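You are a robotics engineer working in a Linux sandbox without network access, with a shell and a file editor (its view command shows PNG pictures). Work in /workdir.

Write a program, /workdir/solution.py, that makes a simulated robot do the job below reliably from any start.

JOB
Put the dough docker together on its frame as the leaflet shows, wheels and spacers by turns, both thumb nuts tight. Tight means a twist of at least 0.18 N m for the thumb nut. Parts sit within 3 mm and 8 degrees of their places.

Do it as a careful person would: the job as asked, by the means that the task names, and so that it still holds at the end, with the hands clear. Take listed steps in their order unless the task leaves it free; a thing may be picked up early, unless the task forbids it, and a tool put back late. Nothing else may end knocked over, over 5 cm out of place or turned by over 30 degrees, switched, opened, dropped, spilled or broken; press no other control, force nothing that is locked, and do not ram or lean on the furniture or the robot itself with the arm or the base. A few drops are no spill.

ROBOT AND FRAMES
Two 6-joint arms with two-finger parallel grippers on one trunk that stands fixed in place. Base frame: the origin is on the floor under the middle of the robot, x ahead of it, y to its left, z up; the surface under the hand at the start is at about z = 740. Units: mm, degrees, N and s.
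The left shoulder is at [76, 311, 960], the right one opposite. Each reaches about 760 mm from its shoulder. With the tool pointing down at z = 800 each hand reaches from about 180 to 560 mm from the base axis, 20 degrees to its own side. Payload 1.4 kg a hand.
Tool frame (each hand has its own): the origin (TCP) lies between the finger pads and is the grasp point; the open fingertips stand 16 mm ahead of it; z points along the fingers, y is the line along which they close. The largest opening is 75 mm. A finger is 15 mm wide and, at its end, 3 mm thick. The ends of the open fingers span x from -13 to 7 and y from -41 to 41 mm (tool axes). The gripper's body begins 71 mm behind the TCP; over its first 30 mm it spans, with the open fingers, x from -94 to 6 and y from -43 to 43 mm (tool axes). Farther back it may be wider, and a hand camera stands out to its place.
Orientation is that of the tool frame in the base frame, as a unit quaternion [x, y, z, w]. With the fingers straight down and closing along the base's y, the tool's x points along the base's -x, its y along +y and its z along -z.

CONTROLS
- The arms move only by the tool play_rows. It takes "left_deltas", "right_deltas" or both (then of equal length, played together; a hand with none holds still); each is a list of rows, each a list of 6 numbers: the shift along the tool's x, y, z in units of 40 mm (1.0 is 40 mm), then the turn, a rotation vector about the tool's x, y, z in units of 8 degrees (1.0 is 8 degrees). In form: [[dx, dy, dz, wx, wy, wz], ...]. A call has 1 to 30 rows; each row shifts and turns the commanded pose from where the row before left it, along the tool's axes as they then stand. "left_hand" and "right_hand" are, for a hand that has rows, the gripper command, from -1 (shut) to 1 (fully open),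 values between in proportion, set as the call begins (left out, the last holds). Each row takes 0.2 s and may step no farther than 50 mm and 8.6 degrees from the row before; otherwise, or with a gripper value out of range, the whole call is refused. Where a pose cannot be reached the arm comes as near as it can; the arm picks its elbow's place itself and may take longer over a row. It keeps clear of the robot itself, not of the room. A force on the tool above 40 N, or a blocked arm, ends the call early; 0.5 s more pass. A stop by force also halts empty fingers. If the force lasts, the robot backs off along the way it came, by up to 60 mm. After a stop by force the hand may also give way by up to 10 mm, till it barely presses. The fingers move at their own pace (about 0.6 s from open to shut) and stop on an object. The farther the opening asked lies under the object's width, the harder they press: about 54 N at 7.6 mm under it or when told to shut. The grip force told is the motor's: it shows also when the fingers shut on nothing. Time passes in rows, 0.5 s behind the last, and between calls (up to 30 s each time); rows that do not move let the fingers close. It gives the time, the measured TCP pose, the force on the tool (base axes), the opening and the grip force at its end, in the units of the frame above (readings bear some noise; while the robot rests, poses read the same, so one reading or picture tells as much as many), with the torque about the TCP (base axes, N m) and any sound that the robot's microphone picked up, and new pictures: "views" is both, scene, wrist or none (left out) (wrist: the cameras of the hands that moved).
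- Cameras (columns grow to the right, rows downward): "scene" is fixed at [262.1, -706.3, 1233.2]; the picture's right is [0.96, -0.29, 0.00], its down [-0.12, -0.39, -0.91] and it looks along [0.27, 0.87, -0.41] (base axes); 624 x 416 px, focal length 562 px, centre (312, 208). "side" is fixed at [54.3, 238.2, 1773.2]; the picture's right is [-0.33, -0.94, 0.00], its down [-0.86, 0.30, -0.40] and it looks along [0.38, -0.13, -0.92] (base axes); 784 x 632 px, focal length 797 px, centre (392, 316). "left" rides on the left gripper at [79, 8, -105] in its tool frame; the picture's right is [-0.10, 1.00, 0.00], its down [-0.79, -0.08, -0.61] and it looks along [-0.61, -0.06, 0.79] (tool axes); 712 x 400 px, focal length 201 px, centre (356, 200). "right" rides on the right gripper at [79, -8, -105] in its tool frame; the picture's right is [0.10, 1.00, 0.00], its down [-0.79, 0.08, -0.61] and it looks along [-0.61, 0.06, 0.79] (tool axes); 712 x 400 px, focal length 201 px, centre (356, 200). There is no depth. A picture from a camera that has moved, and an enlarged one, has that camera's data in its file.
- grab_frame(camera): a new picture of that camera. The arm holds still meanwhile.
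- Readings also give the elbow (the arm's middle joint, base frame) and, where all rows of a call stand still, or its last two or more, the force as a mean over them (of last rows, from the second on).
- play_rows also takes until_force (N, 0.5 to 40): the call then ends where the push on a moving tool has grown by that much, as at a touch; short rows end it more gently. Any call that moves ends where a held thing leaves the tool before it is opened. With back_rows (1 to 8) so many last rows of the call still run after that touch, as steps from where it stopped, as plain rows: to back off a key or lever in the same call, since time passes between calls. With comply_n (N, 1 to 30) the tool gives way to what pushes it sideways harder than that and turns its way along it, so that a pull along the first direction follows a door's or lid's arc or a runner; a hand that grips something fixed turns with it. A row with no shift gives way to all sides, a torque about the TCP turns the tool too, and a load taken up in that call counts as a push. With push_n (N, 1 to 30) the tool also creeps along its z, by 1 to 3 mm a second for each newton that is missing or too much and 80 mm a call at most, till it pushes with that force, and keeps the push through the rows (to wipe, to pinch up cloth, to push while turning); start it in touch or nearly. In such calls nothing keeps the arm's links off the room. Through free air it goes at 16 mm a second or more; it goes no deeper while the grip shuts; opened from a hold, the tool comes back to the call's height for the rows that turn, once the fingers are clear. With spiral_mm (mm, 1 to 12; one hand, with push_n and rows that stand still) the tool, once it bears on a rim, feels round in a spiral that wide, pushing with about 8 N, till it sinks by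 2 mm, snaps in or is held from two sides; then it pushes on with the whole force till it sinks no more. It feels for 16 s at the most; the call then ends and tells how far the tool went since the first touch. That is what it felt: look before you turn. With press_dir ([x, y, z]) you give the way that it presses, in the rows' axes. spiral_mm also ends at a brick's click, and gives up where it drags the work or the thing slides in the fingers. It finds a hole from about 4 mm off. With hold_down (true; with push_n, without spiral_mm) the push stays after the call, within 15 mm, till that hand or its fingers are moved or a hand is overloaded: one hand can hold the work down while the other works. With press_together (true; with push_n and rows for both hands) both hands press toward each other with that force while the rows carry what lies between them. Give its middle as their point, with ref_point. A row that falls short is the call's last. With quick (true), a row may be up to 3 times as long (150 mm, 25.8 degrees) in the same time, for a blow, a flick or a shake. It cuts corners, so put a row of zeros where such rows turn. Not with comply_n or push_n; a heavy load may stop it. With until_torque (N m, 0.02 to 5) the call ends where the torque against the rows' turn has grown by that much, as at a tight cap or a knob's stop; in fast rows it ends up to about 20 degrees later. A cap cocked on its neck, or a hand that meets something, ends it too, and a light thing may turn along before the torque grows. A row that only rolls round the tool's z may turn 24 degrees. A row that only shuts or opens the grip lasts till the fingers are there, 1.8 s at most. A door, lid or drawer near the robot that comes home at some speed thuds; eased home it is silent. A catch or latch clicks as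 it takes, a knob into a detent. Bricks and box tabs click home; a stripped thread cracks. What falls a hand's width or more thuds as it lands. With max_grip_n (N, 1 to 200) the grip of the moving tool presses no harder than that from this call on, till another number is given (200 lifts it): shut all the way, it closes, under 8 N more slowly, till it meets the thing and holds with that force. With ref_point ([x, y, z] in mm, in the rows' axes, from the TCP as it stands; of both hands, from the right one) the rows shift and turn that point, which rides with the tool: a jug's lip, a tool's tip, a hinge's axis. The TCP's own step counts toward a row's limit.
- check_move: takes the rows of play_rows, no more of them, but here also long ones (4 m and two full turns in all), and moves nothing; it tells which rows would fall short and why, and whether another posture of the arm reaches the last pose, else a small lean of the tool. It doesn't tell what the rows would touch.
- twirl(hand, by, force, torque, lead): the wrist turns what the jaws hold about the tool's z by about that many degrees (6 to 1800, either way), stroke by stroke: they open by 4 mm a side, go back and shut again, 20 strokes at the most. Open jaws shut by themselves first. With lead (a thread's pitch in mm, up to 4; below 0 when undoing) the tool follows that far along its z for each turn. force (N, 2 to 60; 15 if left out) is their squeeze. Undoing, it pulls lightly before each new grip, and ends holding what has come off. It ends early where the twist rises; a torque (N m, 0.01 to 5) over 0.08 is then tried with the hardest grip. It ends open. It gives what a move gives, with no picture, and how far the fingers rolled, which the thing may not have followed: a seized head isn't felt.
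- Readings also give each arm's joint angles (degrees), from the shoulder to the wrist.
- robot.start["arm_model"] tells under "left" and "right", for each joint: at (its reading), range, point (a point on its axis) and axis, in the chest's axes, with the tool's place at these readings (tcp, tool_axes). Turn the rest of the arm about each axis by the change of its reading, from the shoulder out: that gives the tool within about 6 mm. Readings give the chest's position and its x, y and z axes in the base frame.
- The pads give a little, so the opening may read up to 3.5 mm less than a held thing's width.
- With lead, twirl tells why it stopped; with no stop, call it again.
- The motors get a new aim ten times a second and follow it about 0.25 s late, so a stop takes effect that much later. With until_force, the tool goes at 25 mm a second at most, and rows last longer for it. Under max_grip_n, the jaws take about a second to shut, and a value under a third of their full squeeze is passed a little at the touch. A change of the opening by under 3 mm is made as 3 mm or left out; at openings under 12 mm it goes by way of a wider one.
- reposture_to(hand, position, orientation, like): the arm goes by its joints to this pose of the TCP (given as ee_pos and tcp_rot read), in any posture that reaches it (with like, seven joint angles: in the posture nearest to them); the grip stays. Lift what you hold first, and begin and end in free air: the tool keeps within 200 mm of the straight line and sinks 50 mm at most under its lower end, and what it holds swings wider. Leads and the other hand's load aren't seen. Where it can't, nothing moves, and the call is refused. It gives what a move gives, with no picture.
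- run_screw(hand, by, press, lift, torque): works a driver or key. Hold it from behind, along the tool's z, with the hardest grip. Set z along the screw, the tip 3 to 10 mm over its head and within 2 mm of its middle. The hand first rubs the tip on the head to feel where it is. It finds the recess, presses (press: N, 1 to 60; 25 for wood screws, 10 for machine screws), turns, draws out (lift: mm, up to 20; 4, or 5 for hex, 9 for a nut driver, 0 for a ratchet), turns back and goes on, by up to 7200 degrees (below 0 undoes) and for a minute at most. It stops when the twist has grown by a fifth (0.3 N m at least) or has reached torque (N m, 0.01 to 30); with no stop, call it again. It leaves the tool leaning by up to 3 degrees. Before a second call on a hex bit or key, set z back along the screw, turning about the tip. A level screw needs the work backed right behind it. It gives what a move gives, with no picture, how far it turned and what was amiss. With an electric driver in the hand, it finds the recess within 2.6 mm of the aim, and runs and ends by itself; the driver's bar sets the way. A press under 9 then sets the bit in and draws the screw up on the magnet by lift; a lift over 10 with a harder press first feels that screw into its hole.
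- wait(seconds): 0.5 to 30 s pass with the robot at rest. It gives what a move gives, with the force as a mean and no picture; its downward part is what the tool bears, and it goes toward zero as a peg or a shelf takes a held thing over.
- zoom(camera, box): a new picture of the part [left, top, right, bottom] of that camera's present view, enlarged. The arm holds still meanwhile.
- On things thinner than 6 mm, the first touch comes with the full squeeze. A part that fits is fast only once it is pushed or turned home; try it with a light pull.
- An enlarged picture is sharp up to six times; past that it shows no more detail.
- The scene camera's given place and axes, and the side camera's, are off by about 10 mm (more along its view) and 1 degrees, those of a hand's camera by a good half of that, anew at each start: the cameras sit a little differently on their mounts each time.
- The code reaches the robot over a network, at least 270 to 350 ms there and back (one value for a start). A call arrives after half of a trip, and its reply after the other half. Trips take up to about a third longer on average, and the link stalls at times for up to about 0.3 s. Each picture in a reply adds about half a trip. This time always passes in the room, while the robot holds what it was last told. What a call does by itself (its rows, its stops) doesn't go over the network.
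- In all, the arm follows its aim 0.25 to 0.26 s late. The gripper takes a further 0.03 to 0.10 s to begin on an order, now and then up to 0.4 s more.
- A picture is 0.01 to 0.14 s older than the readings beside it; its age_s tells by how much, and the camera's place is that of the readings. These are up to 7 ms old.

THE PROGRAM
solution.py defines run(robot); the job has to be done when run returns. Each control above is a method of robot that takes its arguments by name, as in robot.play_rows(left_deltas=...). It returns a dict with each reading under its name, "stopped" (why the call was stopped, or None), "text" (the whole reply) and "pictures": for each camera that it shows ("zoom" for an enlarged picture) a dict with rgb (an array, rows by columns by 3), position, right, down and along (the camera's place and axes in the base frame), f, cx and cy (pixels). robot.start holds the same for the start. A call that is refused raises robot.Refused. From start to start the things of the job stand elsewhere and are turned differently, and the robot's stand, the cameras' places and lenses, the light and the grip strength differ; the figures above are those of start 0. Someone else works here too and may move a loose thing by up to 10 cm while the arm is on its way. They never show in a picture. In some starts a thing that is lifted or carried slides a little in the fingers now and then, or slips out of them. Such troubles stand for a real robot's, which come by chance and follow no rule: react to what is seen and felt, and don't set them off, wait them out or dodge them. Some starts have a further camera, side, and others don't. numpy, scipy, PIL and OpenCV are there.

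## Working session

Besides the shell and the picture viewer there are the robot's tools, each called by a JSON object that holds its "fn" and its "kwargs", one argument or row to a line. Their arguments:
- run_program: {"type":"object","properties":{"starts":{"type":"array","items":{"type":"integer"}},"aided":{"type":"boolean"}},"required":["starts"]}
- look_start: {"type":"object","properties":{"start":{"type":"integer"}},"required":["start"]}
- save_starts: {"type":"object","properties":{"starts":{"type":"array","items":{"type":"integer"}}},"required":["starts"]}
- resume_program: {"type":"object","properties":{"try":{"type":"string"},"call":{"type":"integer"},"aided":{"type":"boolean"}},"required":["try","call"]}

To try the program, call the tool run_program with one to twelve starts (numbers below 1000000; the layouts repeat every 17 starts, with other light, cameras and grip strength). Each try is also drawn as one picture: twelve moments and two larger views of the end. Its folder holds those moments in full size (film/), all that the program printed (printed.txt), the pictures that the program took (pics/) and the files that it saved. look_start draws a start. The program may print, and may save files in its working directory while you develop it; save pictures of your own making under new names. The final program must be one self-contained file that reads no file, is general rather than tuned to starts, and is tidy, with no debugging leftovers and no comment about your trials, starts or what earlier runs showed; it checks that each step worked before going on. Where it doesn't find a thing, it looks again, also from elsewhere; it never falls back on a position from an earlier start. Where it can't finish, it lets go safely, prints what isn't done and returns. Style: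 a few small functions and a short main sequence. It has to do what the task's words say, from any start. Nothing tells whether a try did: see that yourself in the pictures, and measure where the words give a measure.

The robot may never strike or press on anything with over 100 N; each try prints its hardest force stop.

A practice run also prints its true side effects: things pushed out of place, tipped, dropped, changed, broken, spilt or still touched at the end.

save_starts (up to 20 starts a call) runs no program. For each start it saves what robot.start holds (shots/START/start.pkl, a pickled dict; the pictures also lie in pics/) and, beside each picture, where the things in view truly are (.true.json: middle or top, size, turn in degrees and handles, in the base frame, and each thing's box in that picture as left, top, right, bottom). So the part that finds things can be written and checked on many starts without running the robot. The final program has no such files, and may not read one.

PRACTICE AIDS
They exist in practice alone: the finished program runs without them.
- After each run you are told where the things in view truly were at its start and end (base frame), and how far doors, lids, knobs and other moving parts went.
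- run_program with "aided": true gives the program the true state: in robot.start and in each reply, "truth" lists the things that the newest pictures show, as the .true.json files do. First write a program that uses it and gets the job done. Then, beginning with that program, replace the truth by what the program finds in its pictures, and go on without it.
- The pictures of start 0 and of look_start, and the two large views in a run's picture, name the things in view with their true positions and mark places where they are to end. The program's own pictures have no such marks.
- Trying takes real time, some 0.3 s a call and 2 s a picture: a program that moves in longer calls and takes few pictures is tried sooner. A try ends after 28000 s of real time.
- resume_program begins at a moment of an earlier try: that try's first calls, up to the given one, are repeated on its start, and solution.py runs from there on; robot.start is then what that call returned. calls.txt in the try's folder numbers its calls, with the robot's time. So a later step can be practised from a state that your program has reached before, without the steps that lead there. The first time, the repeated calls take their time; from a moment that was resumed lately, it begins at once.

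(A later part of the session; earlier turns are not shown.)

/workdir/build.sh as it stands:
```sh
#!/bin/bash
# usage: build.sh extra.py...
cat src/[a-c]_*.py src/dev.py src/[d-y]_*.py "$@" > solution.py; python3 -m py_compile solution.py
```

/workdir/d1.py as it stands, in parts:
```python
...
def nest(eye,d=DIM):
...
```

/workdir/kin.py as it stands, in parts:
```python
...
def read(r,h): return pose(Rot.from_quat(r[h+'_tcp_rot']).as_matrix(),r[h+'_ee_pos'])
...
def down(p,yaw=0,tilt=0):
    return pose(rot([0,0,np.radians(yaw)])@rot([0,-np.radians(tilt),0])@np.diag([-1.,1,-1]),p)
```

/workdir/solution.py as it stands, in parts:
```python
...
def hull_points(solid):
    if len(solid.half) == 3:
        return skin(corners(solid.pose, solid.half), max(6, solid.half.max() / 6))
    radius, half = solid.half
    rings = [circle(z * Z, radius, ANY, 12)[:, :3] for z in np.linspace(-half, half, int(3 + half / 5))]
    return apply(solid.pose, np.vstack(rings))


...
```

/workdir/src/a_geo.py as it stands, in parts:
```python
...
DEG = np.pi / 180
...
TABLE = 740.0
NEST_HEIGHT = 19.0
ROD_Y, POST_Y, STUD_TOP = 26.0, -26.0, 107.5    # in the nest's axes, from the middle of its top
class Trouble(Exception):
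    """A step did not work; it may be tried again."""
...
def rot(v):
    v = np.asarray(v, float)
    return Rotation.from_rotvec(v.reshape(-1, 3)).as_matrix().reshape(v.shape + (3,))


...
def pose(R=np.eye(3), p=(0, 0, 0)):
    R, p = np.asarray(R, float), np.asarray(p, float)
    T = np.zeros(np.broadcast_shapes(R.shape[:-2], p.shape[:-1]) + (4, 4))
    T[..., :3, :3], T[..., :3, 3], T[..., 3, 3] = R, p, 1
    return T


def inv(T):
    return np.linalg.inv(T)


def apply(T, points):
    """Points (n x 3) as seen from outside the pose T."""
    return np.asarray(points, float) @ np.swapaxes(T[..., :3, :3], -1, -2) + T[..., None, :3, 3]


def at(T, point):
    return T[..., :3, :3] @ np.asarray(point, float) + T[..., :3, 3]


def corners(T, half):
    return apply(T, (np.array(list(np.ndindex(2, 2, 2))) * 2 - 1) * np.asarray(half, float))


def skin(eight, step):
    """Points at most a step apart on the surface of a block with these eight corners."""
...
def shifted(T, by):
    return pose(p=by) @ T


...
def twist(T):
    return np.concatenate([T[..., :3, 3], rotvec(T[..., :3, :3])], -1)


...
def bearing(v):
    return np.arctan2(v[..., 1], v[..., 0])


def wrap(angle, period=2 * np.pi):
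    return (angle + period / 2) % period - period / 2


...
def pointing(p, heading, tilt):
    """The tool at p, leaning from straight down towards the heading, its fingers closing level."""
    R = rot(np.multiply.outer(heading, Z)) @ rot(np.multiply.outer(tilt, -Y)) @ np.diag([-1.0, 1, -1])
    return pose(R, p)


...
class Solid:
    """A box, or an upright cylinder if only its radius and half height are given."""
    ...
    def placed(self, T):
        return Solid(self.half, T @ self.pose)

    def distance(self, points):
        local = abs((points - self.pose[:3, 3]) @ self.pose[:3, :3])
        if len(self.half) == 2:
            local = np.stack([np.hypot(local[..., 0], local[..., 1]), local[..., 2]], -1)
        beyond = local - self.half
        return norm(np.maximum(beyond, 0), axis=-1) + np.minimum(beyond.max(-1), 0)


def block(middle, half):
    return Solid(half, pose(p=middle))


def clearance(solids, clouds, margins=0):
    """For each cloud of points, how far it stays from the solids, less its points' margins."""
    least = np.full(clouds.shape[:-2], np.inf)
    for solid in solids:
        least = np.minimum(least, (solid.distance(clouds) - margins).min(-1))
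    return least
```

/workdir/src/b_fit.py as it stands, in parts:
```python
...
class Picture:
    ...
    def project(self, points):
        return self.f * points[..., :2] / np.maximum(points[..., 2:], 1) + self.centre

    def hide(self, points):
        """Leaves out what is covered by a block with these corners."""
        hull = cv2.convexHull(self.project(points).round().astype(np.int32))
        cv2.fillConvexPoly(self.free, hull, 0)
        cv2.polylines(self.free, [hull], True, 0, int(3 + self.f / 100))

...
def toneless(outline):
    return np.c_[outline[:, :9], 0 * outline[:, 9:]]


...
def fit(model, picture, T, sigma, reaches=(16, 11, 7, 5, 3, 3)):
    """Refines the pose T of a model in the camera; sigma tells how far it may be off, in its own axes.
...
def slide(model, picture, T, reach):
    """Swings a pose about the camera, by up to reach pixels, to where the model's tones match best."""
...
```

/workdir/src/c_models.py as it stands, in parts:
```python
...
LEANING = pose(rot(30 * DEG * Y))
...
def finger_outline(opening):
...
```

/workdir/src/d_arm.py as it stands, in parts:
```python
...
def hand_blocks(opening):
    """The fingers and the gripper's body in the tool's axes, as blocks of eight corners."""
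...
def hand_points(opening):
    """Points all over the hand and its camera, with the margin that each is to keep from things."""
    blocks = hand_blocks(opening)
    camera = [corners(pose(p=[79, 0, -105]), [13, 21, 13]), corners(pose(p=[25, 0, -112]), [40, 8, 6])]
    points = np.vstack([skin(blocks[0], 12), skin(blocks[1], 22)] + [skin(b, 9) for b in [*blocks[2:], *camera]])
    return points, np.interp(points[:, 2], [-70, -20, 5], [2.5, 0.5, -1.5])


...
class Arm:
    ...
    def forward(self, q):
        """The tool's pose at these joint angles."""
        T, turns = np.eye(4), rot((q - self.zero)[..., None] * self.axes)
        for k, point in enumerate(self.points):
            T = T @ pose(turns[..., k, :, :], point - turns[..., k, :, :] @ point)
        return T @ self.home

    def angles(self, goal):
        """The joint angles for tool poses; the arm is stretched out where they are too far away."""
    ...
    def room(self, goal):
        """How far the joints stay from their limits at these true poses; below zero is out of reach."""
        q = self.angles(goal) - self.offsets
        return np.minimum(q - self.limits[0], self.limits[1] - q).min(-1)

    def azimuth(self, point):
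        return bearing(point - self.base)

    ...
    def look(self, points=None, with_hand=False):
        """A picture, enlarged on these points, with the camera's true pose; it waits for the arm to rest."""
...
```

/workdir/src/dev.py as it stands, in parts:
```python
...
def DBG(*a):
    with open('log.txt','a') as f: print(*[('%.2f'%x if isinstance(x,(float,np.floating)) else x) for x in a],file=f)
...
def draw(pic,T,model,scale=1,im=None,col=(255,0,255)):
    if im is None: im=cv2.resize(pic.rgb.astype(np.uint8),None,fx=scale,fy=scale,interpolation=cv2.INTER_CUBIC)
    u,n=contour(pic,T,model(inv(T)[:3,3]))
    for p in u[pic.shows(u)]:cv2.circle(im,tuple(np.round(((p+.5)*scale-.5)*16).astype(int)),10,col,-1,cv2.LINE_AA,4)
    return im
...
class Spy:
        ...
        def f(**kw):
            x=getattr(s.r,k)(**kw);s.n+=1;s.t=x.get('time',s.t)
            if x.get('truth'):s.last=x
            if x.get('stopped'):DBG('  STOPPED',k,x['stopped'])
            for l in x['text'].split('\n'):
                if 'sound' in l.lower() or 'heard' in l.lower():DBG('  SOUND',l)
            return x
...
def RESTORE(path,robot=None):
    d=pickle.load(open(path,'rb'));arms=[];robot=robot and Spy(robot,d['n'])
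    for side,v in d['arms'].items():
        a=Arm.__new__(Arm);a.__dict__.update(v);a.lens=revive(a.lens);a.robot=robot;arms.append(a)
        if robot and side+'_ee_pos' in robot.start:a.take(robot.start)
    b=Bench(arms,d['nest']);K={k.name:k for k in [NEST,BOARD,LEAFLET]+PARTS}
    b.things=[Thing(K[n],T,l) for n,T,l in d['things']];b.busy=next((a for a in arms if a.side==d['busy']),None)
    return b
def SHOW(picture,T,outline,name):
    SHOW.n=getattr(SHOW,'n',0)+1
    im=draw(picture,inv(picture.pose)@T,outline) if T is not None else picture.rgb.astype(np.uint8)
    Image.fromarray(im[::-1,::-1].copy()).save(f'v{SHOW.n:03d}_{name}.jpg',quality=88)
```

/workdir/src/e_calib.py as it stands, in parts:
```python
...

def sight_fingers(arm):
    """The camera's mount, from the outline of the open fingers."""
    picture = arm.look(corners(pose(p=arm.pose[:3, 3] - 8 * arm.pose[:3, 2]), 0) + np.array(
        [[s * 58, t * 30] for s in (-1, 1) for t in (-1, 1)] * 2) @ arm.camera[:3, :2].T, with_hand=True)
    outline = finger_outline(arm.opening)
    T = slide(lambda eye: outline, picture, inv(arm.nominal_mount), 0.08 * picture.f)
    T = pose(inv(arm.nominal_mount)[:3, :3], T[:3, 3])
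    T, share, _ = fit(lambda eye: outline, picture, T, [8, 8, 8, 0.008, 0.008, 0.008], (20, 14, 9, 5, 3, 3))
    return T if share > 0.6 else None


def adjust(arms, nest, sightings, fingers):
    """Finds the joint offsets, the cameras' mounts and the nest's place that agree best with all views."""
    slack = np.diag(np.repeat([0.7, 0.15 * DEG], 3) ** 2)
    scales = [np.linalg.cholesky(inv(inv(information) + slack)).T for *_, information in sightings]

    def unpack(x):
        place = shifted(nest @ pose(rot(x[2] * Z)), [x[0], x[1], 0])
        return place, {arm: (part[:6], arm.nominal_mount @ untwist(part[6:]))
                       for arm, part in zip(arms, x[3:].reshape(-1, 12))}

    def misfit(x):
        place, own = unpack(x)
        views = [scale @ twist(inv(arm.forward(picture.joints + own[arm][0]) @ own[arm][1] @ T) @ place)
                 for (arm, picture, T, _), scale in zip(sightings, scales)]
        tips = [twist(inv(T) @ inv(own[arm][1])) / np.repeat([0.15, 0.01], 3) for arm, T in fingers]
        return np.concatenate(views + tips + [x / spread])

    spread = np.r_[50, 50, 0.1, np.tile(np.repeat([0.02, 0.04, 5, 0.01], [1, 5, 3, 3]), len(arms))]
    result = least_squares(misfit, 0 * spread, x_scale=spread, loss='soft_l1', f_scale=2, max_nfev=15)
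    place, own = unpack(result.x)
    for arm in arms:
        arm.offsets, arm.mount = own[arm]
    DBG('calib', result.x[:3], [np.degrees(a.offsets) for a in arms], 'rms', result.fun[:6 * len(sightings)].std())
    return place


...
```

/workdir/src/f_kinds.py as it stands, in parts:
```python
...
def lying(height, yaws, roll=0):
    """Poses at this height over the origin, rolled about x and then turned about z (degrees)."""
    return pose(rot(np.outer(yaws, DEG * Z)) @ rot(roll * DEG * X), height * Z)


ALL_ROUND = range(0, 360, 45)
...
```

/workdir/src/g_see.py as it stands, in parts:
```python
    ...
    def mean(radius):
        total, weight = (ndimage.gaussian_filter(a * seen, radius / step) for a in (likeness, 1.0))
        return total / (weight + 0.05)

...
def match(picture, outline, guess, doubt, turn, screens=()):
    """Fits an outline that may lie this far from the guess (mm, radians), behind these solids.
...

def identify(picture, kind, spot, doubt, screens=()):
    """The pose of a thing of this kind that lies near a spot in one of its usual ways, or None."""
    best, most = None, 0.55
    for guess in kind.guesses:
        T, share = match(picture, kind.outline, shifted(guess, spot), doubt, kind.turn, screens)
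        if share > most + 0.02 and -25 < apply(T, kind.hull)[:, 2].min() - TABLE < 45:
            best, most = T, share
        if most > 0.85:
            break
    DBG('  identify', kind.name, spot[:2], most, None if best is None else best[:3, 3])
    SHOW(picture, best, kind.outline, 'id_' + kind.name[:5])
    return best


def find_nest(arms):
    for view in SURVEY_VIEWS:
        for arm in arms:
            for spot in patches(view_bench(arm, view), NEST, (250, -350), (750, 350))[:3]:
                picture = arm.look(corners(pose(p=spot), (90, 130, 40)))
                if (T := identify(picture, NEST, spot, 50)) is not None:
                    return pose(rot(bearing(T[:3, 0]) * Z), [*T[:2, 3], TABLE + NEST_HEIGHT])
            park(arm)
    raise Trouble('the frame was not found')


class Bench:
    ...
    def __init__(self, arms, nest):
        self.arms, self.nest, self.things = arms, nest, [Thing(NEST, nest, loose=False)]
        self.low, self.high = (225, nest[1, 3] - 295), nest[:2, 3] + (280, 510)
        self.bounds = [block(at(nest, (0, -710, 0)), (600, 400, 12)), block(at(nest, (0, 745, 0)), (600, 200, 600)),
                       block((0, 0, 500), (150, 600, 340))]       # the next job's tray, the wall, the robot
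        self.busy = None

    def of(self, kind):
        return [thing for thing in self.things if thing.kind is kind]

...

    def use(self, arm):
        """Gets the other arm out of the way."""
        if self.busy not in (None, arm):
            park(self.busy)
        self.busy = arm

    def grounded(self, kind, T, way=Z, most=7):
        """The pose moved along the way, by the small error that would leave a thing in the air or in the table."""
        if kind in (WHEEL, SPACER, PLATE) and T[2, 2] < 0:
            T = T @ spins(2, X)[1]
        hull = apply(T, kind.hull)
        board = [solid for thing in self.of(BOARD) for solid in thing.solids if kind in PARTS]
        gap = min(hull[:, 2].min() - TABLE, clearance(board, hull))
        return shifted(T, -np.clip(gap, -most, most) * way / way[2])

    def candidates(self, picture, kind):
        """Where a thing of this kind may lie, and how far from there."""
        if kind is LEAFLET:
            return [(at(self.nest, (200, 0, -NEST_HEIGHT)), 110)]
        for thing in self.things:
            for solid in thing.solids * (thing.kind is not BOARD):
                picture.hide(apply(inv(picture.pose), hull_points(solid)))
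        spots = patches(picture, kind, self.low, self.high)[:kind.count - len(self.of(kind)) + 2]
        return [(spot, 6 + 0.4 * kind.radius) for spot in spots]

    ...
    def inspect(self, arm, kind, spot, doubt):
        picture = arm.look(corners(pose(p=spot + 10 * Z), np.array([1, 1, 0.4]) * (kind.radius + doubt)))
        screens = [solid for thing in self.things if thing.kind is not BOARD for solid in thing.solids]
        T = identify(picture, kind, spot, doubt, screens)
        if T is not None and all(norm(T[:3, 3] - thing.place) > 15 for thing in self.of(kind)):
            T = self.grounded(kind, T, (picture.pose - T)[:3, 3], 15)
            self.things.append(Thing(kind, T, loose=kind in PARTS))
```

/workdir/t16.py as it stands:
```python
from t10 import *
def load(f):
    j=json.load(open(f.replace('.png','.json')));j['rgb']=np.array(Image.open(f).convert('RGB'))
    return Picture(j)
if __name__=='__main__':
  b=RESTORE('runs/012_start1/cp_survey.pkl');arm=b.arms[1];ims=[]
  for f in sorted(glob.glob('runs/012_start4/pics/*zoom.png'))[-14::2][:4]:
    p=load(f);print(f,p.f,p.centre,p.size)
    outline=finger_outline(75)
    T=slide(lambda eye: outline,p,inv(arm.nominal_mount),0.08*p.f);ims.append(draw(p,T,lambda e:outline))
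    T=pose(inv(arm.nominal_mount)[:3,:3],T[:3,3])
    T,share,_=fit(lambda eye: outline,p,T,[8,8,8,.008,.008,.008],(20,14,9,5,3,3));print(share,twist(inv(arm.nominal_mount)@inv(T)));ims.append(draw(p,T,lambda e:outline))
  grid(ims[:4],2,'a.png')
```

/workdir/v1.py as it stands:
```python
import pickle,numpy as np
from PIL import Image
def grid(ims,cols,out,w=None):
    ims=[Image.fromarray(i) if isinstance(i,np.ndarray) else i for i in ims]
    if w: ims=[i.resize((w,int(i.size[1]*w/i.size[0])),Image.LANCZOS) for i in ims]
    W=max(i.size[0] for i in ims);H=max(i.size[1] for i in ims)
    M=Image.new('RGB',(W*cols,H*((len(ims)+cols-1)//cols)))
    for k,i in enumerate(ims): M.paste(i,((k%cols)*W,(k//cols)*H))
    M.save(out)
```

View /workdir/a.png

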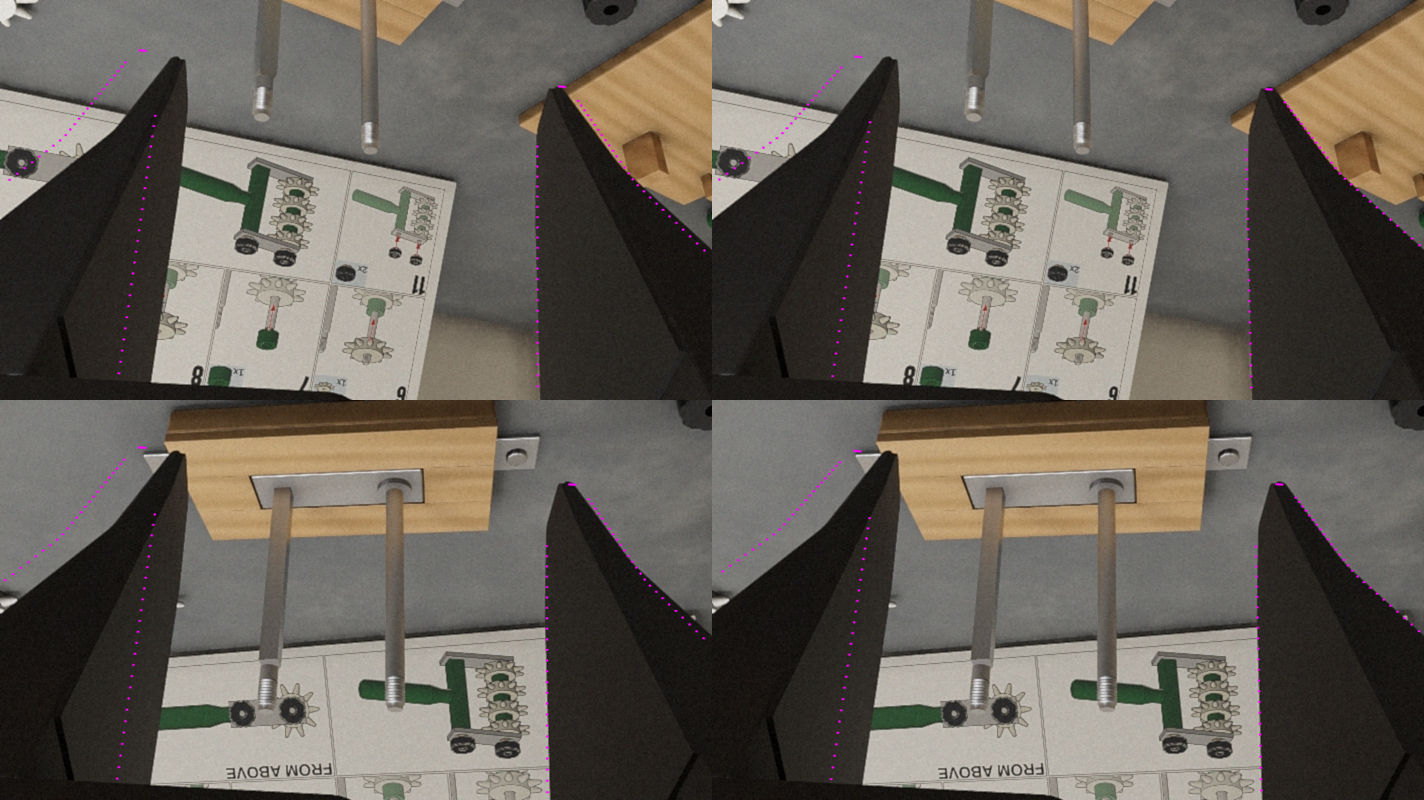

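```bash
cd /workdir && python3 - <<'EOF'
s=open('src/e_calib.py').read()
a=s.index("def sight_fingers");b=s.index("def adjust")
s=s[:a]+'''def sight_fingers(arm):
    """The tool's pose in the camera, from the outline of the open fingers; or None."""
    picture = arm.look(apply(arm.pose, [(x, y, z) for y in (-62, 62) for x, z in ((25, 20), (-25, -25))]), True)
    outline, nominal, fits = finger_outline(arm.opening), inv(arm.nominal_mount), []
    for depth in (0, -6, 6, -12, 12):
        T = shifted(nominal, depth * Z)
        T[:3, 3] = slide(lambda eye: outline, picture, T, 0.1 * picture.f)[:3, 3]
        fits.append(fit(lambda eye: outline, picture, T, np.repeat([8, 0.008], 3), (20, 14, 9, 5, 3, 3)))
    T, share, _ = max(fits, key=lambda result: result[1])
    DBG('fingers', [round(f[1], 2) for f in fits], twist(inv(arm.nominal_mount) @ inv(T))[:3])
    return T if share > 0.7 else None


'''+s[b:]
open('src/e_calib.py','w').write(s)
EOF
./build.sh; cat > t17.py <<'EOF'
from t16 import *
def load_cal(f,b):
    p=load(f);best=None
    for a in b.arms:
        rp=p.read_pose@inv(a.nominal_mount);q=a.angles(rp);e=norm((a.forward(q)-rp)[:3])+(a.room(rp)<-.1)*99+abs(a.azimuth(rp[:3,3]))*1e-3
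        if best is None or e<best[0]:best=(e,a,q)
    _,a,q=best;p.pose=a.forward(q+a.offsets)@a.mount
    for piece in hand_blocks(75):p.hide(apply(inv(a.mount),piece))
    return p
def id_pics(run,word):
    """(picture, spot) of identify calls"""
    b=RESTORE(f'{run}/cp_survey.pkl');L=[l for l in open(f'{run}/log.txt') if 'identify' in l];J=sorted(glob.glob(f'{run}/v*.jpg'));Zs=sorted(glob.glob(f'{run}/pics/*zoom.png'))
    small=[np.array(Image.open(z).convert('L').resize((32,18)),float) for z in Zs]
    for l,j in zip(L,J):
        if word in l:
            im=np.array(Image.open(j).convert('L').resize((32,18)),float)[::-1,::-1];z=Zs[np.argmin([abs(im-x).mean() for x in small])]
            yield load_cal(z,b),np.r_[[float(v) for v in l.split('[')[1].split(']')[0].split()],740],l,b
if __name__=='__main__':
  ims=[]
  for s in (0,1,9,16):
    for p,spot,l,b in id_pics(f'runs/012_start{s}','thumb'):
        if 'None' in l:continue
        out=[];t0=time.time()
        G=np.vstack([lying(9.5,(0,15,30)),lying(14,ALL_ROUND,50),lying(14,ALL_ROUND,90),lying(5.5,(0,22),180)])
        for g in G:
            T,sh=match(p,nut_outline,shifted(g,spot),12,(.25,.25,.3))
            T,sh=max([match(p,nut_outline,T@pose(rot(k*DEG*Z)),2,(.15,.15,.3)) for k in(0,15,30)],key=lambda x:x[1])
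            out.append((sh,np.degrees(np.arccos(T[2,2])),T))
        print(s,l.split(']')[1][:5],' '.join('%d:%d'%(o[0]*100,o[1]) for o in out),'%.1f'%(time.time()-t0))
        T=max(out,key=lambda o:o[0])[2];u=p.project((inv(p.pose)@T)[:3,3]).astype(int)*3;im=draw(p,inv(p.pose)@T,nut_outline,3);ims.append(im[max(0,u[1]-250):u[1]+250,u[0]-250:u[0]+250][::-1,::-1].copy())
  grid(ims,4,'a.png',400)
EOF
python3 t17.py
```

```text
0  0.86 38:3 45:12 44:11 36:52 31:50 34:50 36:47 39:38 40:51 41:49 53:54 46:93 40:84 44:90 44:87 88:89 43:84 51:89 41:93 38:175 38:167 2.5
0  0.84 85:0 84:0 83:0 30:47 34:37 29:40 33:49 47:53 53:49 45:50 42:40 30:97 28:90 36:93 32:94 30:90 31:85 35:93 29:90 31:159 29:164 2.4
1  0.76 64:3 64:3 65:3 34:51 35:49 31:54 39:46 46:45 48:38 76:44 48:53 31:89 37:93 34:91 32:92 33:85 36:93 38:87 36:85 46:174 43:169 2.4
1  0.83 83:0 83:0 83:0 40:49 30:46 27:53 41:47 37:53 55:53 64:72 54:39 31:98 42:92 41:86 45:91 36:94 46:87 47:95 43:99 58:179 56:173 2.2
9  0.76 78:16 78:19 78:16 39:41 34:46 40:52 34:62 44:54 42:37 67:55 63:25 40:99 32:92 37:92 25:92 26:86 35:95 45:84 32:83 40:164 40:170 2.3
9  0.74 73:0 74:0 74:0 30:53 34:48 40:43 30:52 42:47 46:63 44:58 47:60 33:93 39:93 39:100 38:93 24:93 39:88 54:79 38:84 49:175 49:175 2.1
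16  0.81 80:12 80:12 80:12 35:55 41:55 46:48 42:47 47:56 59:31 54:61 41:47 41:94 43:89 40:101 44:98 42:95 57:87 56:86 37:84 56:166 56:166 2.3
16  0.86 85:0 85:0 85:0 27:48 45:46 34:55 58:58 53:62 55:32 54:49 36:52 37:90 42:96 39:92 40:87 48:70 53:74 34:94 41:91 58:179 58:179 2.5
```

View /workdir/a.png

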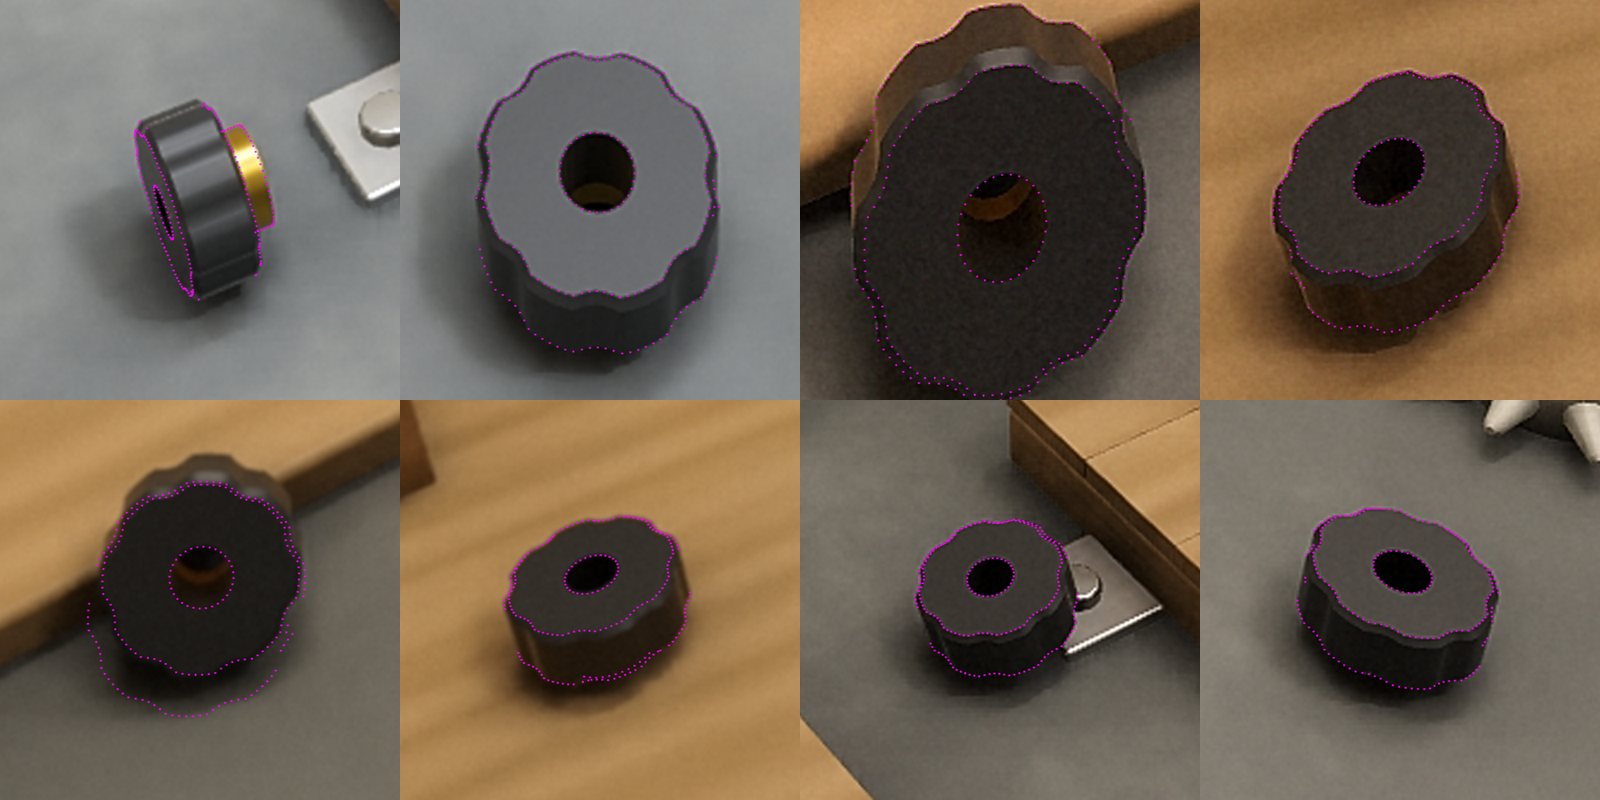

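```bash
cd /workdir && python3 - <<'EOF'
s=open('src/d_arm.py').read()
s=s.replace("""    return points, np.interp(""","""    points = points[np.unique(np.round(points / (5, 3, 5)), axis=0, return_index=True)[1]]
    return points, np.interp(""")
open('src/d_arm.py','w').write(s)
s=open('src/a_geo.py').read()
s=s.replace("""    for solid in solids:
        least =""","""    for solid in solids:
        least =""")
open('src/a_geo.py','w').write(s)
EOF
cat > src/f_kinds.py <<'EOF'
# ---------------------------------------------------------------- the kinds of things

PAD = np.array([-1.5, 0, 7])        # the middle of the fingers' pads, in the tool's axes
TILTS = (-28, -15, 0, 15, 25, 32, 38, 43, 47, 51)
ALL_ROUND = range(0, 360, 45)


@dataclass(eq=False)
class Kind:
    name: str
    count: int
    outline: object
    colour: tuple               # how much lighter, browner and greener than the table it is
    patch: float                # the radius of a patch of this colour
    solids: list
    guesses: np.ndarray         # ways in which it may be found lying at the origin
    turn: tuple                 # how far it may be turned from these, about its own axes
    spins: np.ndarray = None    # turns about its own axes that leave it the same
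    holds: np.ndarray = None    # poses of the tool in its own axes
    rests: np.ndarray = None    # ways in which it may be set down at the origin
    width: float = 0            # between the fingers
    mouth: float = 0            # the height of its hole's lower end
    squeeze: float = 25

    def __post_init__(self):
        self.hull = np.vstack([solid.points() for solid in self.solids])
        self.radius, self.opening = norm(self.hull, axis=1).max(), self.width + 9


@dataclass(eq=False)
class Thing:
    kind: Kind
    pose: np.ndarray
    loose: bool = True

    @property
    def place(self):
        return self.pose[:3, 3]

    @property
    def solids(self):
        return [solid.placed(self.pose) for solid in self.kind.solids]

    @property
    def hull(self):
        return apply(self.pose, self.kind.hull)


def pinches(place, headings, tilts=TILTS):
    """Poses of the tool with a pad on either side of a place, the pads' lowest corners at its height."""
    heading, tilt = (a.ravel() * DEG for a in np.meshgrid(headings, tilts))
    pads = place + np.outer(6.5 * (abs(np.sin(tilt)) + np.cos(tilt)), Z)
    return pointing(pads, heading, tilt) @ pose(p=-PAD)


def lying(height, yaws=(0,), roll=0):
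    """Poses at this height over the origin, rolled about x and then turned about z (degrees)."""
    return pose(rot(np.outer(yaws, DEG * Z)) @ rot(roll * DEG * X), height * Z)


NEST = Kind(
    'frame', 1, nest_outline, (0.2, 0.45, 0), 60, guesses=lying(NEST_HEIGHT, (0, -12, 12)), turn=(0.1, 0.1, 0.2),
    solids=[block(-9.5 * Z, (40, 71, 9.5)), block(-17 * Z, (12, 95, 2)),
            block((0, ROD_Y, 54), (4, 54)), block((0, POST_Y, 54), (4, 4, 54))])
BOARD = Kind(
    'board', 1, board_outline, (0.1, 0.5, 0), 100, guesses=lying(10, (0, -12, 12, -24, 24)), turn=(0.002, 0.002, 0.2),
    solids=[block(-5 * Z, (95, 100, 5)), block((58, -16, 16), (13, 6, 17)), block((55, 70, 9), (4, 4, 9)),
            block((-50, 26, 4), (21, 4, 5)), block((-50, 74, 4), (21, 4, 5))])
LEAFLET = Kind(
    'leaflet', 1, leaflet_outline, (0.5, 0, 0), 100, guesses=lying(0, (0, -6, 6)), turn=(0.003, 0.01, 0.1),
    solids=[block((1, 0, 149), (2, 210, 148)).placed(LEANING), block((150, 0, 20), (110, 210, 20))])
WHEEL = Kind(
    'wheel', 4, wheel_outline, (0.65, 0, 0), 20, [Solid((17, 6)), Solid((27.5, 2.5))],
    guesses=lying(6, (0, 12, 24)), turn=(0.05, 0.05, 0.3),
    spins=spins(10), holds=pinches(0.5 * Z, (0, -8, 8)), rests=lying(6, (0, 18)), width=34, mouth=-6)
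SPACER = Kind(
    'spacer', 3, spacer_outline, (-0.55, -0.1, 0.45), 10, [Solid((9.5, 6))],
    guesses=np.vstack([lying(6), lying(9.5, range(0, 180, 30), 90)]), turn=(0.08, 0.08, 0.1), spins=spins(24),
    holds=pinches(-4.5 * Z, [0]), rests=np.vstack([lying(6), lying(9.5, ALL_ROUND, 25)]), width=19, mouth=-6)
NUT = Kind(
    'thumb nut', 2, nut_outline, (-1.1, 0, 0), 14, [Solid((14, 5.5)), block(-7.5 * Z, (8, 2))],
    guesses=np.vstack([lying(9.5, (0, 15, 30)), lying(14, ALL_ROUND, 50), lying(14, ALL_ROUND, 90),
                       lying(5.5, (0, 22), 180)]), turn=(0.2, 0.2, 0.3),
    spins=spins(8), holds=pinches(-6.5 * Z, (0, 15, 30)), width=28, mouth=-9.5,
    rests=np.vstack([lying(9.5), lying(12, ALL_ROUND[::2], 24), lying(14, ALL_ROUND[::2], 90)]))
PLATE = Kind(
    'side plate', 1, plate_outline, (0.35, 0, 0), 20, [Solid((13, 39, 2.5))],
    guesses=lying(21.5, (0, -15, 15, -30, 30, -50, 50, -70, 70, 90)), turn=(0.03, 0.03, 0.2),
    spins=spins(2), holds=np.vstack([pinches(z * Z, [90], TILTS[2:]) for z in (-7, -2)]),
    rests=lying(2.5, range(0, 180, 30)), width=26, mouth=-2.5, squeeze=40)
HANDLE = Kind(
    'handle', 1, handle_outline, (-0.55, -0.1, 0.5), 26,
    [Solid((9.1, 9.1, 44.5)), Solid((11.3, 55), pose(rot(90 * DEG * Y), 64 * X))],
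    guesses=lying(14, range(0, 360, 20), 90) @ pose(p=-35 * X), turn=(0.1, 0.2, 0.1), spins=spins(2, X),
    holds=inv(lying(0, roll=90)) @ np.vstack([
        pinches((62, 0, -8.5), (0, 180), (0, 8, 16, -8, -16, -28, 25, 33, 40, 47)), pinches((0, -27, -7), (-90, 90))]),
    rests=lying(11.3, range(0, 360, 30), 90) @ pose(p=-45 * X), width=22.6, mouth=-44.5, squeeze=45)
PARTS = [HANDLE, WHEEL, SPACER, NUT, PLATE]
ROUND = [WHEEL, SPACER, NUT]

# The leaflet's steps: each part and its seat in the nest's axes.
STEPS = [((WHEEL, SPACER)[k % 2], pose(p=(0, ROD_Y, 9 + 12 * k))) for k in range(7)] + [
    (HANDLE, pose(rot(-90 * DEG * Z), (0, POST_Y, 44.5))), (PLATE, pose(p=91.5 * Z)),
    (NUT, pose(p=(0, ROD_Y, 103.5))), (NUT, pose(p=(0, POST_Y, 103.5)))]


EOF
python3 - <<'EOF'
s=open('/workdir/src/a_geo.py').read()
s=s.replace('''    def distance(self, points):''','''    def points(self):
        """Points on its surface."""
        if len(self.half) == 3:
            return skin(corners(self.pose, self.half), max(6, self.half.max() / 6))
        radius, half = self.half
        upright = np.outer(np.linspace(-half, half, int(3 + half / 5)), Z) + radius * X
        return apply(self.pose @ spins(12), upright).reshape(-1, 3)

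    def distance(self, points):''')
open('/workdir/src/a_geo.py','w').write(s)
s=open('/workdir/src/g_see.py').read()
s=s.replace("hull_points(solid)","solid.points()")
a=s.index("def identify(");b=s.index("def find_nest(")
s=s[:a]+'''def identify(picture, kind, spot, doubt, screens=(), last=None):
    """The pose of a thing that lies near a spot as it last did or in one of its usual ways; or None."""
    best, most = None, 0.55
    for guess in [last] * (last is not None) + list(shifted(kind.guesses, spot)):
        T, share = match(picture, kind.outline, guess, doubt, kind.turn, screens)
        if share > most + 0.02 and -25 < apply(T, kind.hull)[:, 2].min() - TABLE < 45:
            best, most = T, share
        if most > 0.82:
            break
    DBG('  identify', kind.name, spot[:2], most, None if best is None else best[:3, 3])
    SHOW(picture, best, kind.outline, 'id_' + kind.name[:5])
    return best


def close_up(arm, kind, T, doubt):
    return arm.look(np.vstack([apply(shifted(T, d), kind.hull) for d in corners(np.eye(4), (doubt + 3,) * 3)]))


def measure(arm, kind, T, doubt=4, screens=()):
    """The pose of a thing that is close to where it is expected."""
    picture = close_up(arm, kind, T, doubt)
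    seen, share = match(picture, lambda eye: toneless(kind.outline(eye)), T, doubt, (0.04, 0.04, 0.06), screens)
    DBG('  measure', kind.name, share, (seen - T)[:3, 3], np.degrees(twist(inv(T) @ seen)[3:]))
    SHOW(picture, seen, kind.outline, 'm_' + kind.name[:5])
    if share < 0.5:
        raise Trouble(f'the {kind.name} is not where it should be')
    return seen


'''+s[b:]
s=s.replace("""        screens = [solid for thing in self.things if thing.kind is not BOARD for solid in thing.solids]
        T = identify(picture, kind, spot, doubt, screens)
""","""        T = identify(picture, kind, spot, doubt, self.screens())
""")
s=s.replace('''    def use(self, arm):''','''    def screens(self, but=None):
        """The solids that may stand in the way of a view."""
        return [solid for thing in self.things if thing is not but and thing.kind is not BOARD
                for solid in thing.solids]

    def use(self, arm):''')
s=s.rstrip()+'''

    def revise(self, arm, thing):
        """Looks anew at a thing and its close neighbours, and returns its pose as this arm sees it."""
        picture = close_up(arm, thing.kind, thing.pose, 22)
        seen = identify(picture, thing.kind, thing.place * [1, 1, 0] + TABLE * Z, 22, self.screens(thing), thing.pose)
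        if seen is None:
            self.things.remove(thing)
            raise Trouble(f'a {thing.kind.name} is no longer where it was')
        thing.pose = self.grounded(thing.kind, seen)
        for other in self.things:
            if other is not thing and (other.loose or other.kind is BOARD) and clearance(other.solids, thing.hull) < 30:
                T, share = match(close_up(arm, other.kind, other.pose, 14), other.kind.outline, other.pose, 14,
                                 np.minimum(other.kind.turn, 0.04), self.screens(other))
                DBG('  neighbour', other.kind.name, share, (T - other.pose)[:3, 3])
                if share > 0.5:
                    other.pose = self.grounded(other.kind, T)
        return seen


'''
s=s.replace("""        if kind in (WHEEL, SPACER, PLATE) and T[2, 2] < 0:
            T = T @ spins(2, X)[1]
""","")
s=s.replace("""    DBG('  identify', kind.name""","""    if best is not None and kind in (WHEEL, SPACER, PLATE) and best[2, 2] < -0.3:
        best = best @ spins(2, X)[1]
    DBG('  identify', kind.name""")
open('/workdir/src/g_see.py','w').write(s)
EOF
cat > src/h_plan.py <<'EOF'
# ---------------------------------------------------------------- choosing an arm and a hold

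DETOUR = 2.5        # what it costs to set a part down on the way and take it anew


@dataclass
class Plan:
    cost: float
    thing: Thing
    arm: Arm
    spin: np.ndarray
    hold: np.ndarray
    rest: np.ndarray        # where the part is set down on the way, or None


def hand_costs(bench, arm, thing, tools, rise=20):
    """How awkward each of these poses of the tool is, and this far above it; infinite where it can't be had."""
    room = np.minimum(arm.room(tools), arm.room(shifted(tools, rise * Z)) + 1.5 * DEG)
    fits = (room > 2 * DEG) & (at(tools, arm.wrist)[..., 1] * np.sign(arm.base[1]) > -140)
    points, margins = hand_points(thing.kind.opening)
    costs = np.full(room.shape, np.inf)
    for index in np.array_split(np.argwhere(fits), 1 + fits.sum() // 40):
        index = tuple(index.T)
        clouds = apply(tools[index], points)
        near = [solid for solid in bench.solids(thing) if (solid.distance(tools[index][:, :3, 3]) < 260).any()]
        gap = np.minimum(clearance(near, clouds, margins), (clouds[..., 2] - TABLE - margins).min(-1))
        costs[index] = np.where(gap > 0, 8 * DEG / room[index] + 4 / (gap + 0.5), np.inf)
    return costs


def hold_costs(bench, thing, poses):
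    """For each arm, pose of the thing on the table, spin and hold."""
    tools = (poses[:, None] @ thing.kind.spins)[:, :, None] @ thing.kind.holds
    return np.array([hand_costs(bench, arm, thing, tools) for arm in bench.arms])


def seat_options(bench, kind, seat, step=12):
    """The part's seat in all the turns that will do, and how far the studs' tips lie above its mouth there."""
    turns = spins(360 // step) if kind in ROUND else kind.spins
    return bench.nest @ seat @ turns, STUD_TOP - seat[2, 3] - kind.mouth


def seat_costs(bench, thing, seat):
    """For each arm and hold. The camera has to see the part's mouth over the stud."""
    kind = thing.kind
    seats, depth = seat_options(bench, kind, seat, 24)
    gap = max(3, depth - 50) if kind in ROUND else 3
    tools = shifted(seats, gap * Z)[:, None] @ kind.holds
    costs = np.array([hand_costs(bench, arm, thing, tools, depth - gap + 10).min(0) for arm in bench.arms])
    if kind is HANDLE:
        return np.where((kind.holds[:, 0, 0] < -0.9) & (abs(kind.holds[:, 2, 1]) > 0.9), costs, np.inf)
    tilt = np.arcsin(-kind.holds[:, 2, 0]) / DEG
    return costs + np.square((tilt - 36) / 15) + (kind is PLATE) * (kind.holds[:, 2, 3] > 8)


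def open_spots(bench, thing, count=4):
    """Places on the table, well apart, with the most room round them."""
    grid = np.array([(x, y, TABLE) for x in range(300, 471, 20) for y in bench.nest[1, 3] + np.arange(-200, 421, 20)])
    room, spots = np.minimum(clearance(bench.solids(thing), grid[:, None] + 6 * Z), 110), []
    room -= abs(grid[:, 0] - 380) / 10 + abs(grid[:, 1]) / 20
    for _ in range(count):
        spots.append(grid[np.argmax(room)])
        room[norm(grid - spots[-1], axis=1) < 100] = -np.inf
    return np.array(spots)


def detours(bench, thing, seating):
    """For each arm and hold: what it costs to get on by way of the table, and where to set the part down."""
    kind = thing.kind
    rests = (pose(p=open_spots(bench, thing))[:, None] @ kind.rests).reshape(-1, 4, 4)
    room = clearance(bench.solids(thing), apply(rests, kind.hull))
    rests, room = rests[room > 8], room[room > 8]
    lies = np.array([pose(p=[*T[:2, 3], TABLE - kind.mouth]) if 0.7 < T[2, 2] < 0.99 else T for T in rests])
    put = hold_costs(bench, thing, shifted(rests, 2 * Z)).min(2)
    take, onward = hold_costs(bench, thing, lies).min(2), seating
    for _ in range(2):
        ways = put + ((take + onward[:, None]).min((0, 2)) + DETOUR + 12 / room + (lies != rests).any((1, 2)))[:, None]
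        onward = np.minimum(seating, ways.min(1))
    return ways.min(1), rests[ways.argmin(1)]


def plan(bench, thing, seat, aside=False):
    """The best way to take a part, to its seat or, with aside or if that is better, to a rest on the table."""
    kind = thing.kind
    taking = hold_costs(bench, thing, thing.pose[None])[:, 0]
    for tool in bench.failed:
        tools = thing.pose @ kind.spins[:, None] @ kind.holds
        taking += 3 * (norm(twist(inv(tool) @ tools) / np.repeat([25, 20 * DEG], 3), axis=-1) < 1)
    if clearance(bench.solids(thing), thing.hull + 9 * Z) < -2:
        taking += np.inf
    seating = seat_costs(bench, thing, seat)
    onward, rests = seating + (np.inf if aside else 0), None
    if np.isfinite(taking.min()) and (taking + onward[:, None]).min() > taking.min() + seating.min() + DETOUR + 2:
        by_table, rests = detours(bench, thing, seating)
        direct, onward = onward <= by_table, np.minimum(onward, by_table)
    costs = taking + onward[:, None]
    a, s, h = np.unravel_index(np.argmin(costs), costs.shape)
    rest = None if rests is None or direct[a, h] else rests[a, h]
    return Plan(costs[a, s, h], thing, bench.arms[a], kind.spins[s], kind.holds[h], rest)


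EOF
cat > t18.py <<'EOF'
from t10 import *
import sys
def describe(b,p):
    if not np.isfinite(p.cost):return '%s@%d,%d INF'%(p.thing.kind.name[:2],*p.thing.place[:2])
    G=p.thing.pose@p.spin@p.hold;z=G[:3,2];x=-G[:3,0]
    return '%s@%d,%d %s c%.1f t%d h%d%s'%(p.thing.kind.name[:2],*p.thing.place[:2],p.arm.side[0],p.cost,np.degrees(np.arcsin(-G[2,0])),np.degrees(wrap(bearing(np.cross(G[:3,1],Z))-p.arm.azimuth(G[:3,3]))),'' if p.rest is None else ' ->%d,%d y%d T%d'%(*p.rest[:2,3],np.degrees(bearing(p.rest[:3,0])),np.degrees(np.arccos(p.rest[2,2]))))
if __name__=='__main__':
  for f in sorted(glob.glob(f'runs/{sys.argv[1]}/cp_survey.pkl')):
    b=RESTORE(f);out=[];t0=time.time()
    for kind,seat in STEPS:
        loose=[t for t in b.of(kind) if t.loose]
        if not loose:out.append('missing');continue
        for k in range(3):
            p=min((plan(b,t,seat) for t in loose),key=lambda p:p.cost);out.append(describe(b,p))
            if p.rest is None:break
            p.thing.pose=p.rest if not .7<p.rest[2,2]<.99 else pose(p=[*p.rest[:2,3],740-kind.mouth])
        p.thing.pose=b.nest@seat;p.thing.loose=False
    print(f.split('/')[1],' | '.join(out),'%.0fs'%(time.time()-t0),flush=True)
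EOF
sed -i 's/        self.busy = None/        self.busy, self.failed = None, []       # the arm at work, and poses of the tool that did no good/' src/g_see.py; ./build.sh; python3 t18.py '012_start*'
```

```text
012_start0 wh@416,-136 l c0.9 t37 h1 | sp@572,472 l c1.5 t38 h10 | wh@289,-38 l c0.9 t38 h-48 | sp@385,84 l c1.5 t38 h-45 | wh@590,-168 r c1.1 t37 h-8 | sp@384,413 l c1.6 t37 h-65 | wh@593,-62 r c1.0 t38 h-7 | ha@653,284 l c5.6 t41 h37 ->301,-17 y29 T89 | ha@301,-17 l c1.7 t-8 h74 | si@480,376 l c1.5 t37 h80 | th@335,154 l c1.4 t37 h-66 | th@495,165 INF 23s
012_start1 wh@374,-152 l c0.9 t37 h7 | sp@426,-4 r c1.5 t37 h-37 | wh@553,-250 r c0.9 t37 h-15 | sp@298,-46 l c1.5 t38 h-50 | wh@468,-253 r c1.0 t37 h-52 | sp@617,257 l c1.6 t37 h41 | wh@619,-2 l c1.2 t42 h1 | ha@538,382 l c6.1 t13 h65 ->378,-79 y-149 T89 | ha@378,-79 l c1.9 t25 h-93 | si@386,314 l c1.6 t37 h76 | th@428,254 l c1.4 t37 h-60 | th@313,237 l c5.8 t16 h9 ->340,-2 y0 T0 | th@340,-2 r c1.3 t38 h-47 68s
012_start10 wh@379,-120 l c0.9 t37 h14 | sp@287,210 r c1.5 t38 h12 | wh@581,-235 r c1.0 t37 h16 | sp@576,359 l c1.5 t37 h-27 | wh@468,-247 r c1.0 t37 h-44 | sp@616,45 l c1.8 t37 h32 | wh@638,-86 r c1.0 t37 h-3 | ha@563,57 l c6.0 t45 h-4 ->321,-14 y29 T89 | ha@321,-14 l c1.6 t16 h72 | si@517,265 l c2.2 t42 h-83 | th@353,186 r c1.3 t41 h33 | th@541,175 l c1.4 t37 h-19 17s
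012_start12 wh@349,-39 l c0.9 t37 h43 | sp@438,68 l c1.5 t38 h-35 | wh@390,-163 l c0.9 t37 h6 | sp@468,-101 l c1.5 t38 h-13 | wh@609,-66 r c1.1 t37 h6 | sp@599,44 l c1.7 t38 h-44 | wh@726,-166 r c2.4 t46 h8 | ha@309,210 l c1.4 t-11 h-19 | si@522,355 l c1.4 t37 h73 | th@573,209 l c1.3 t37 h8 | th@394,338 l c1.4 t37 h56 11s
012_start13 wh@570,-191 r c0.9 t37 h-4 | sp@437,-20 l c1.5 t38 h-7 | wh@535,-281 r c1.0 t38 h-26 | sp@517,393 l c1.5 t38 h33 | wh@406,-170 l c1.0 t37 h-5 | sp@629,35 INF | wh@606,-72 r c1.0 t37 h27 | ha@617,58 l c5.5 t37 h-7 ->261,49 y-30 T89 | ha@261,49 l c1.5 t16 h17 | si@474,283 l c1.8 t38 h-86 | th@413,73 r c1.3 t37 h-27 | th@533,155 l c1.4 t37 h-13 21s
012_start14 wh@588,-267 r c0.9 t37 h5 | sp@333,123 r c1.5 t37 h18 | wh@470,-174 r c1.0 t37 h-37 | sp@594,-190 r c1.5 t37 h9 | wh@616,-103 r c1.0 t37 h2 | sp@417,24 r c1.8 t38 h-39 | wh@419,-267 r c0.9 t37 h-57 | ha@444,65 r c5.4 t34 h-50 ->340,38 y-90 T89 | ha@340,38 l c1.6 t16 h-41 | si@509,304 l c1.6 t38 h88 | th@558,269 l c1.3 t37 h14 | th@310,285 l c1.5 t37 h-70 19s
012_start15 wh@572,-261 r c0.9 t38 h-10 | sp@521,69 l c1.5 t39 h-10 | wh@445,-182 r c1.0 t37 h-47 | sp@548,-198 r c1.5 t39 h-29 | wh@450,-267 r c1.0 t38 h-50 | missing | wh@631,-181 r c0.9 t37 h-14 | ha@623,5 l c6.0 t30 h32 ->322,-108 y-120 T89 | ha@322,-108 l c1.6 t24 h-57 | si@368,304 l c2.1 t43 h86 | th@388,68 r c1.3 t37 h-11 | th@441,112 r c1.3 t38 h-1 18s
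012_start16 wh@384,-132 l c0.9 t37 h4 | sp@583,189 l c1.5 t38 h11 | wh@526,-215 r c0.9 t37 h26 | sp@598,336 l c1.5 t38 h6 | wh@621,-117 r c1.0 t37 h13 | sp@573,12 INF | wh@332,-234 r c1.0 t37 h-66 | ha@598,-12 l c6.7 t-29 h119 ->261,-16 y29 T89 | ha@261,-16 l c1.6 t16 h78 | si@385,235 l c1.7 t38 h-77 | th@360,-61 l c1.3 t37 h19 | th@502,48 l c1.8 t41 h-26 17s
012_start9 wh@403,-97 l c0.9 t38 h-4 | sp@579,438 l c1.5 t38 h0 | wh@329,-190 l c0.9 t38 h5 | sp@672,108 l c1.8 t39 h-2 | wh@523,-154 r c1.1 t38 h-29 | sp@751,203 INF | wh@538,-236 r c1.0 t38 h-26 | ha@674,-43 INF | si@514,305 l c2.6 t46 h-88 | th@557,221 l c1.3 t37 h15 | th@461,203 l c2.0 t45 h11 7s
```

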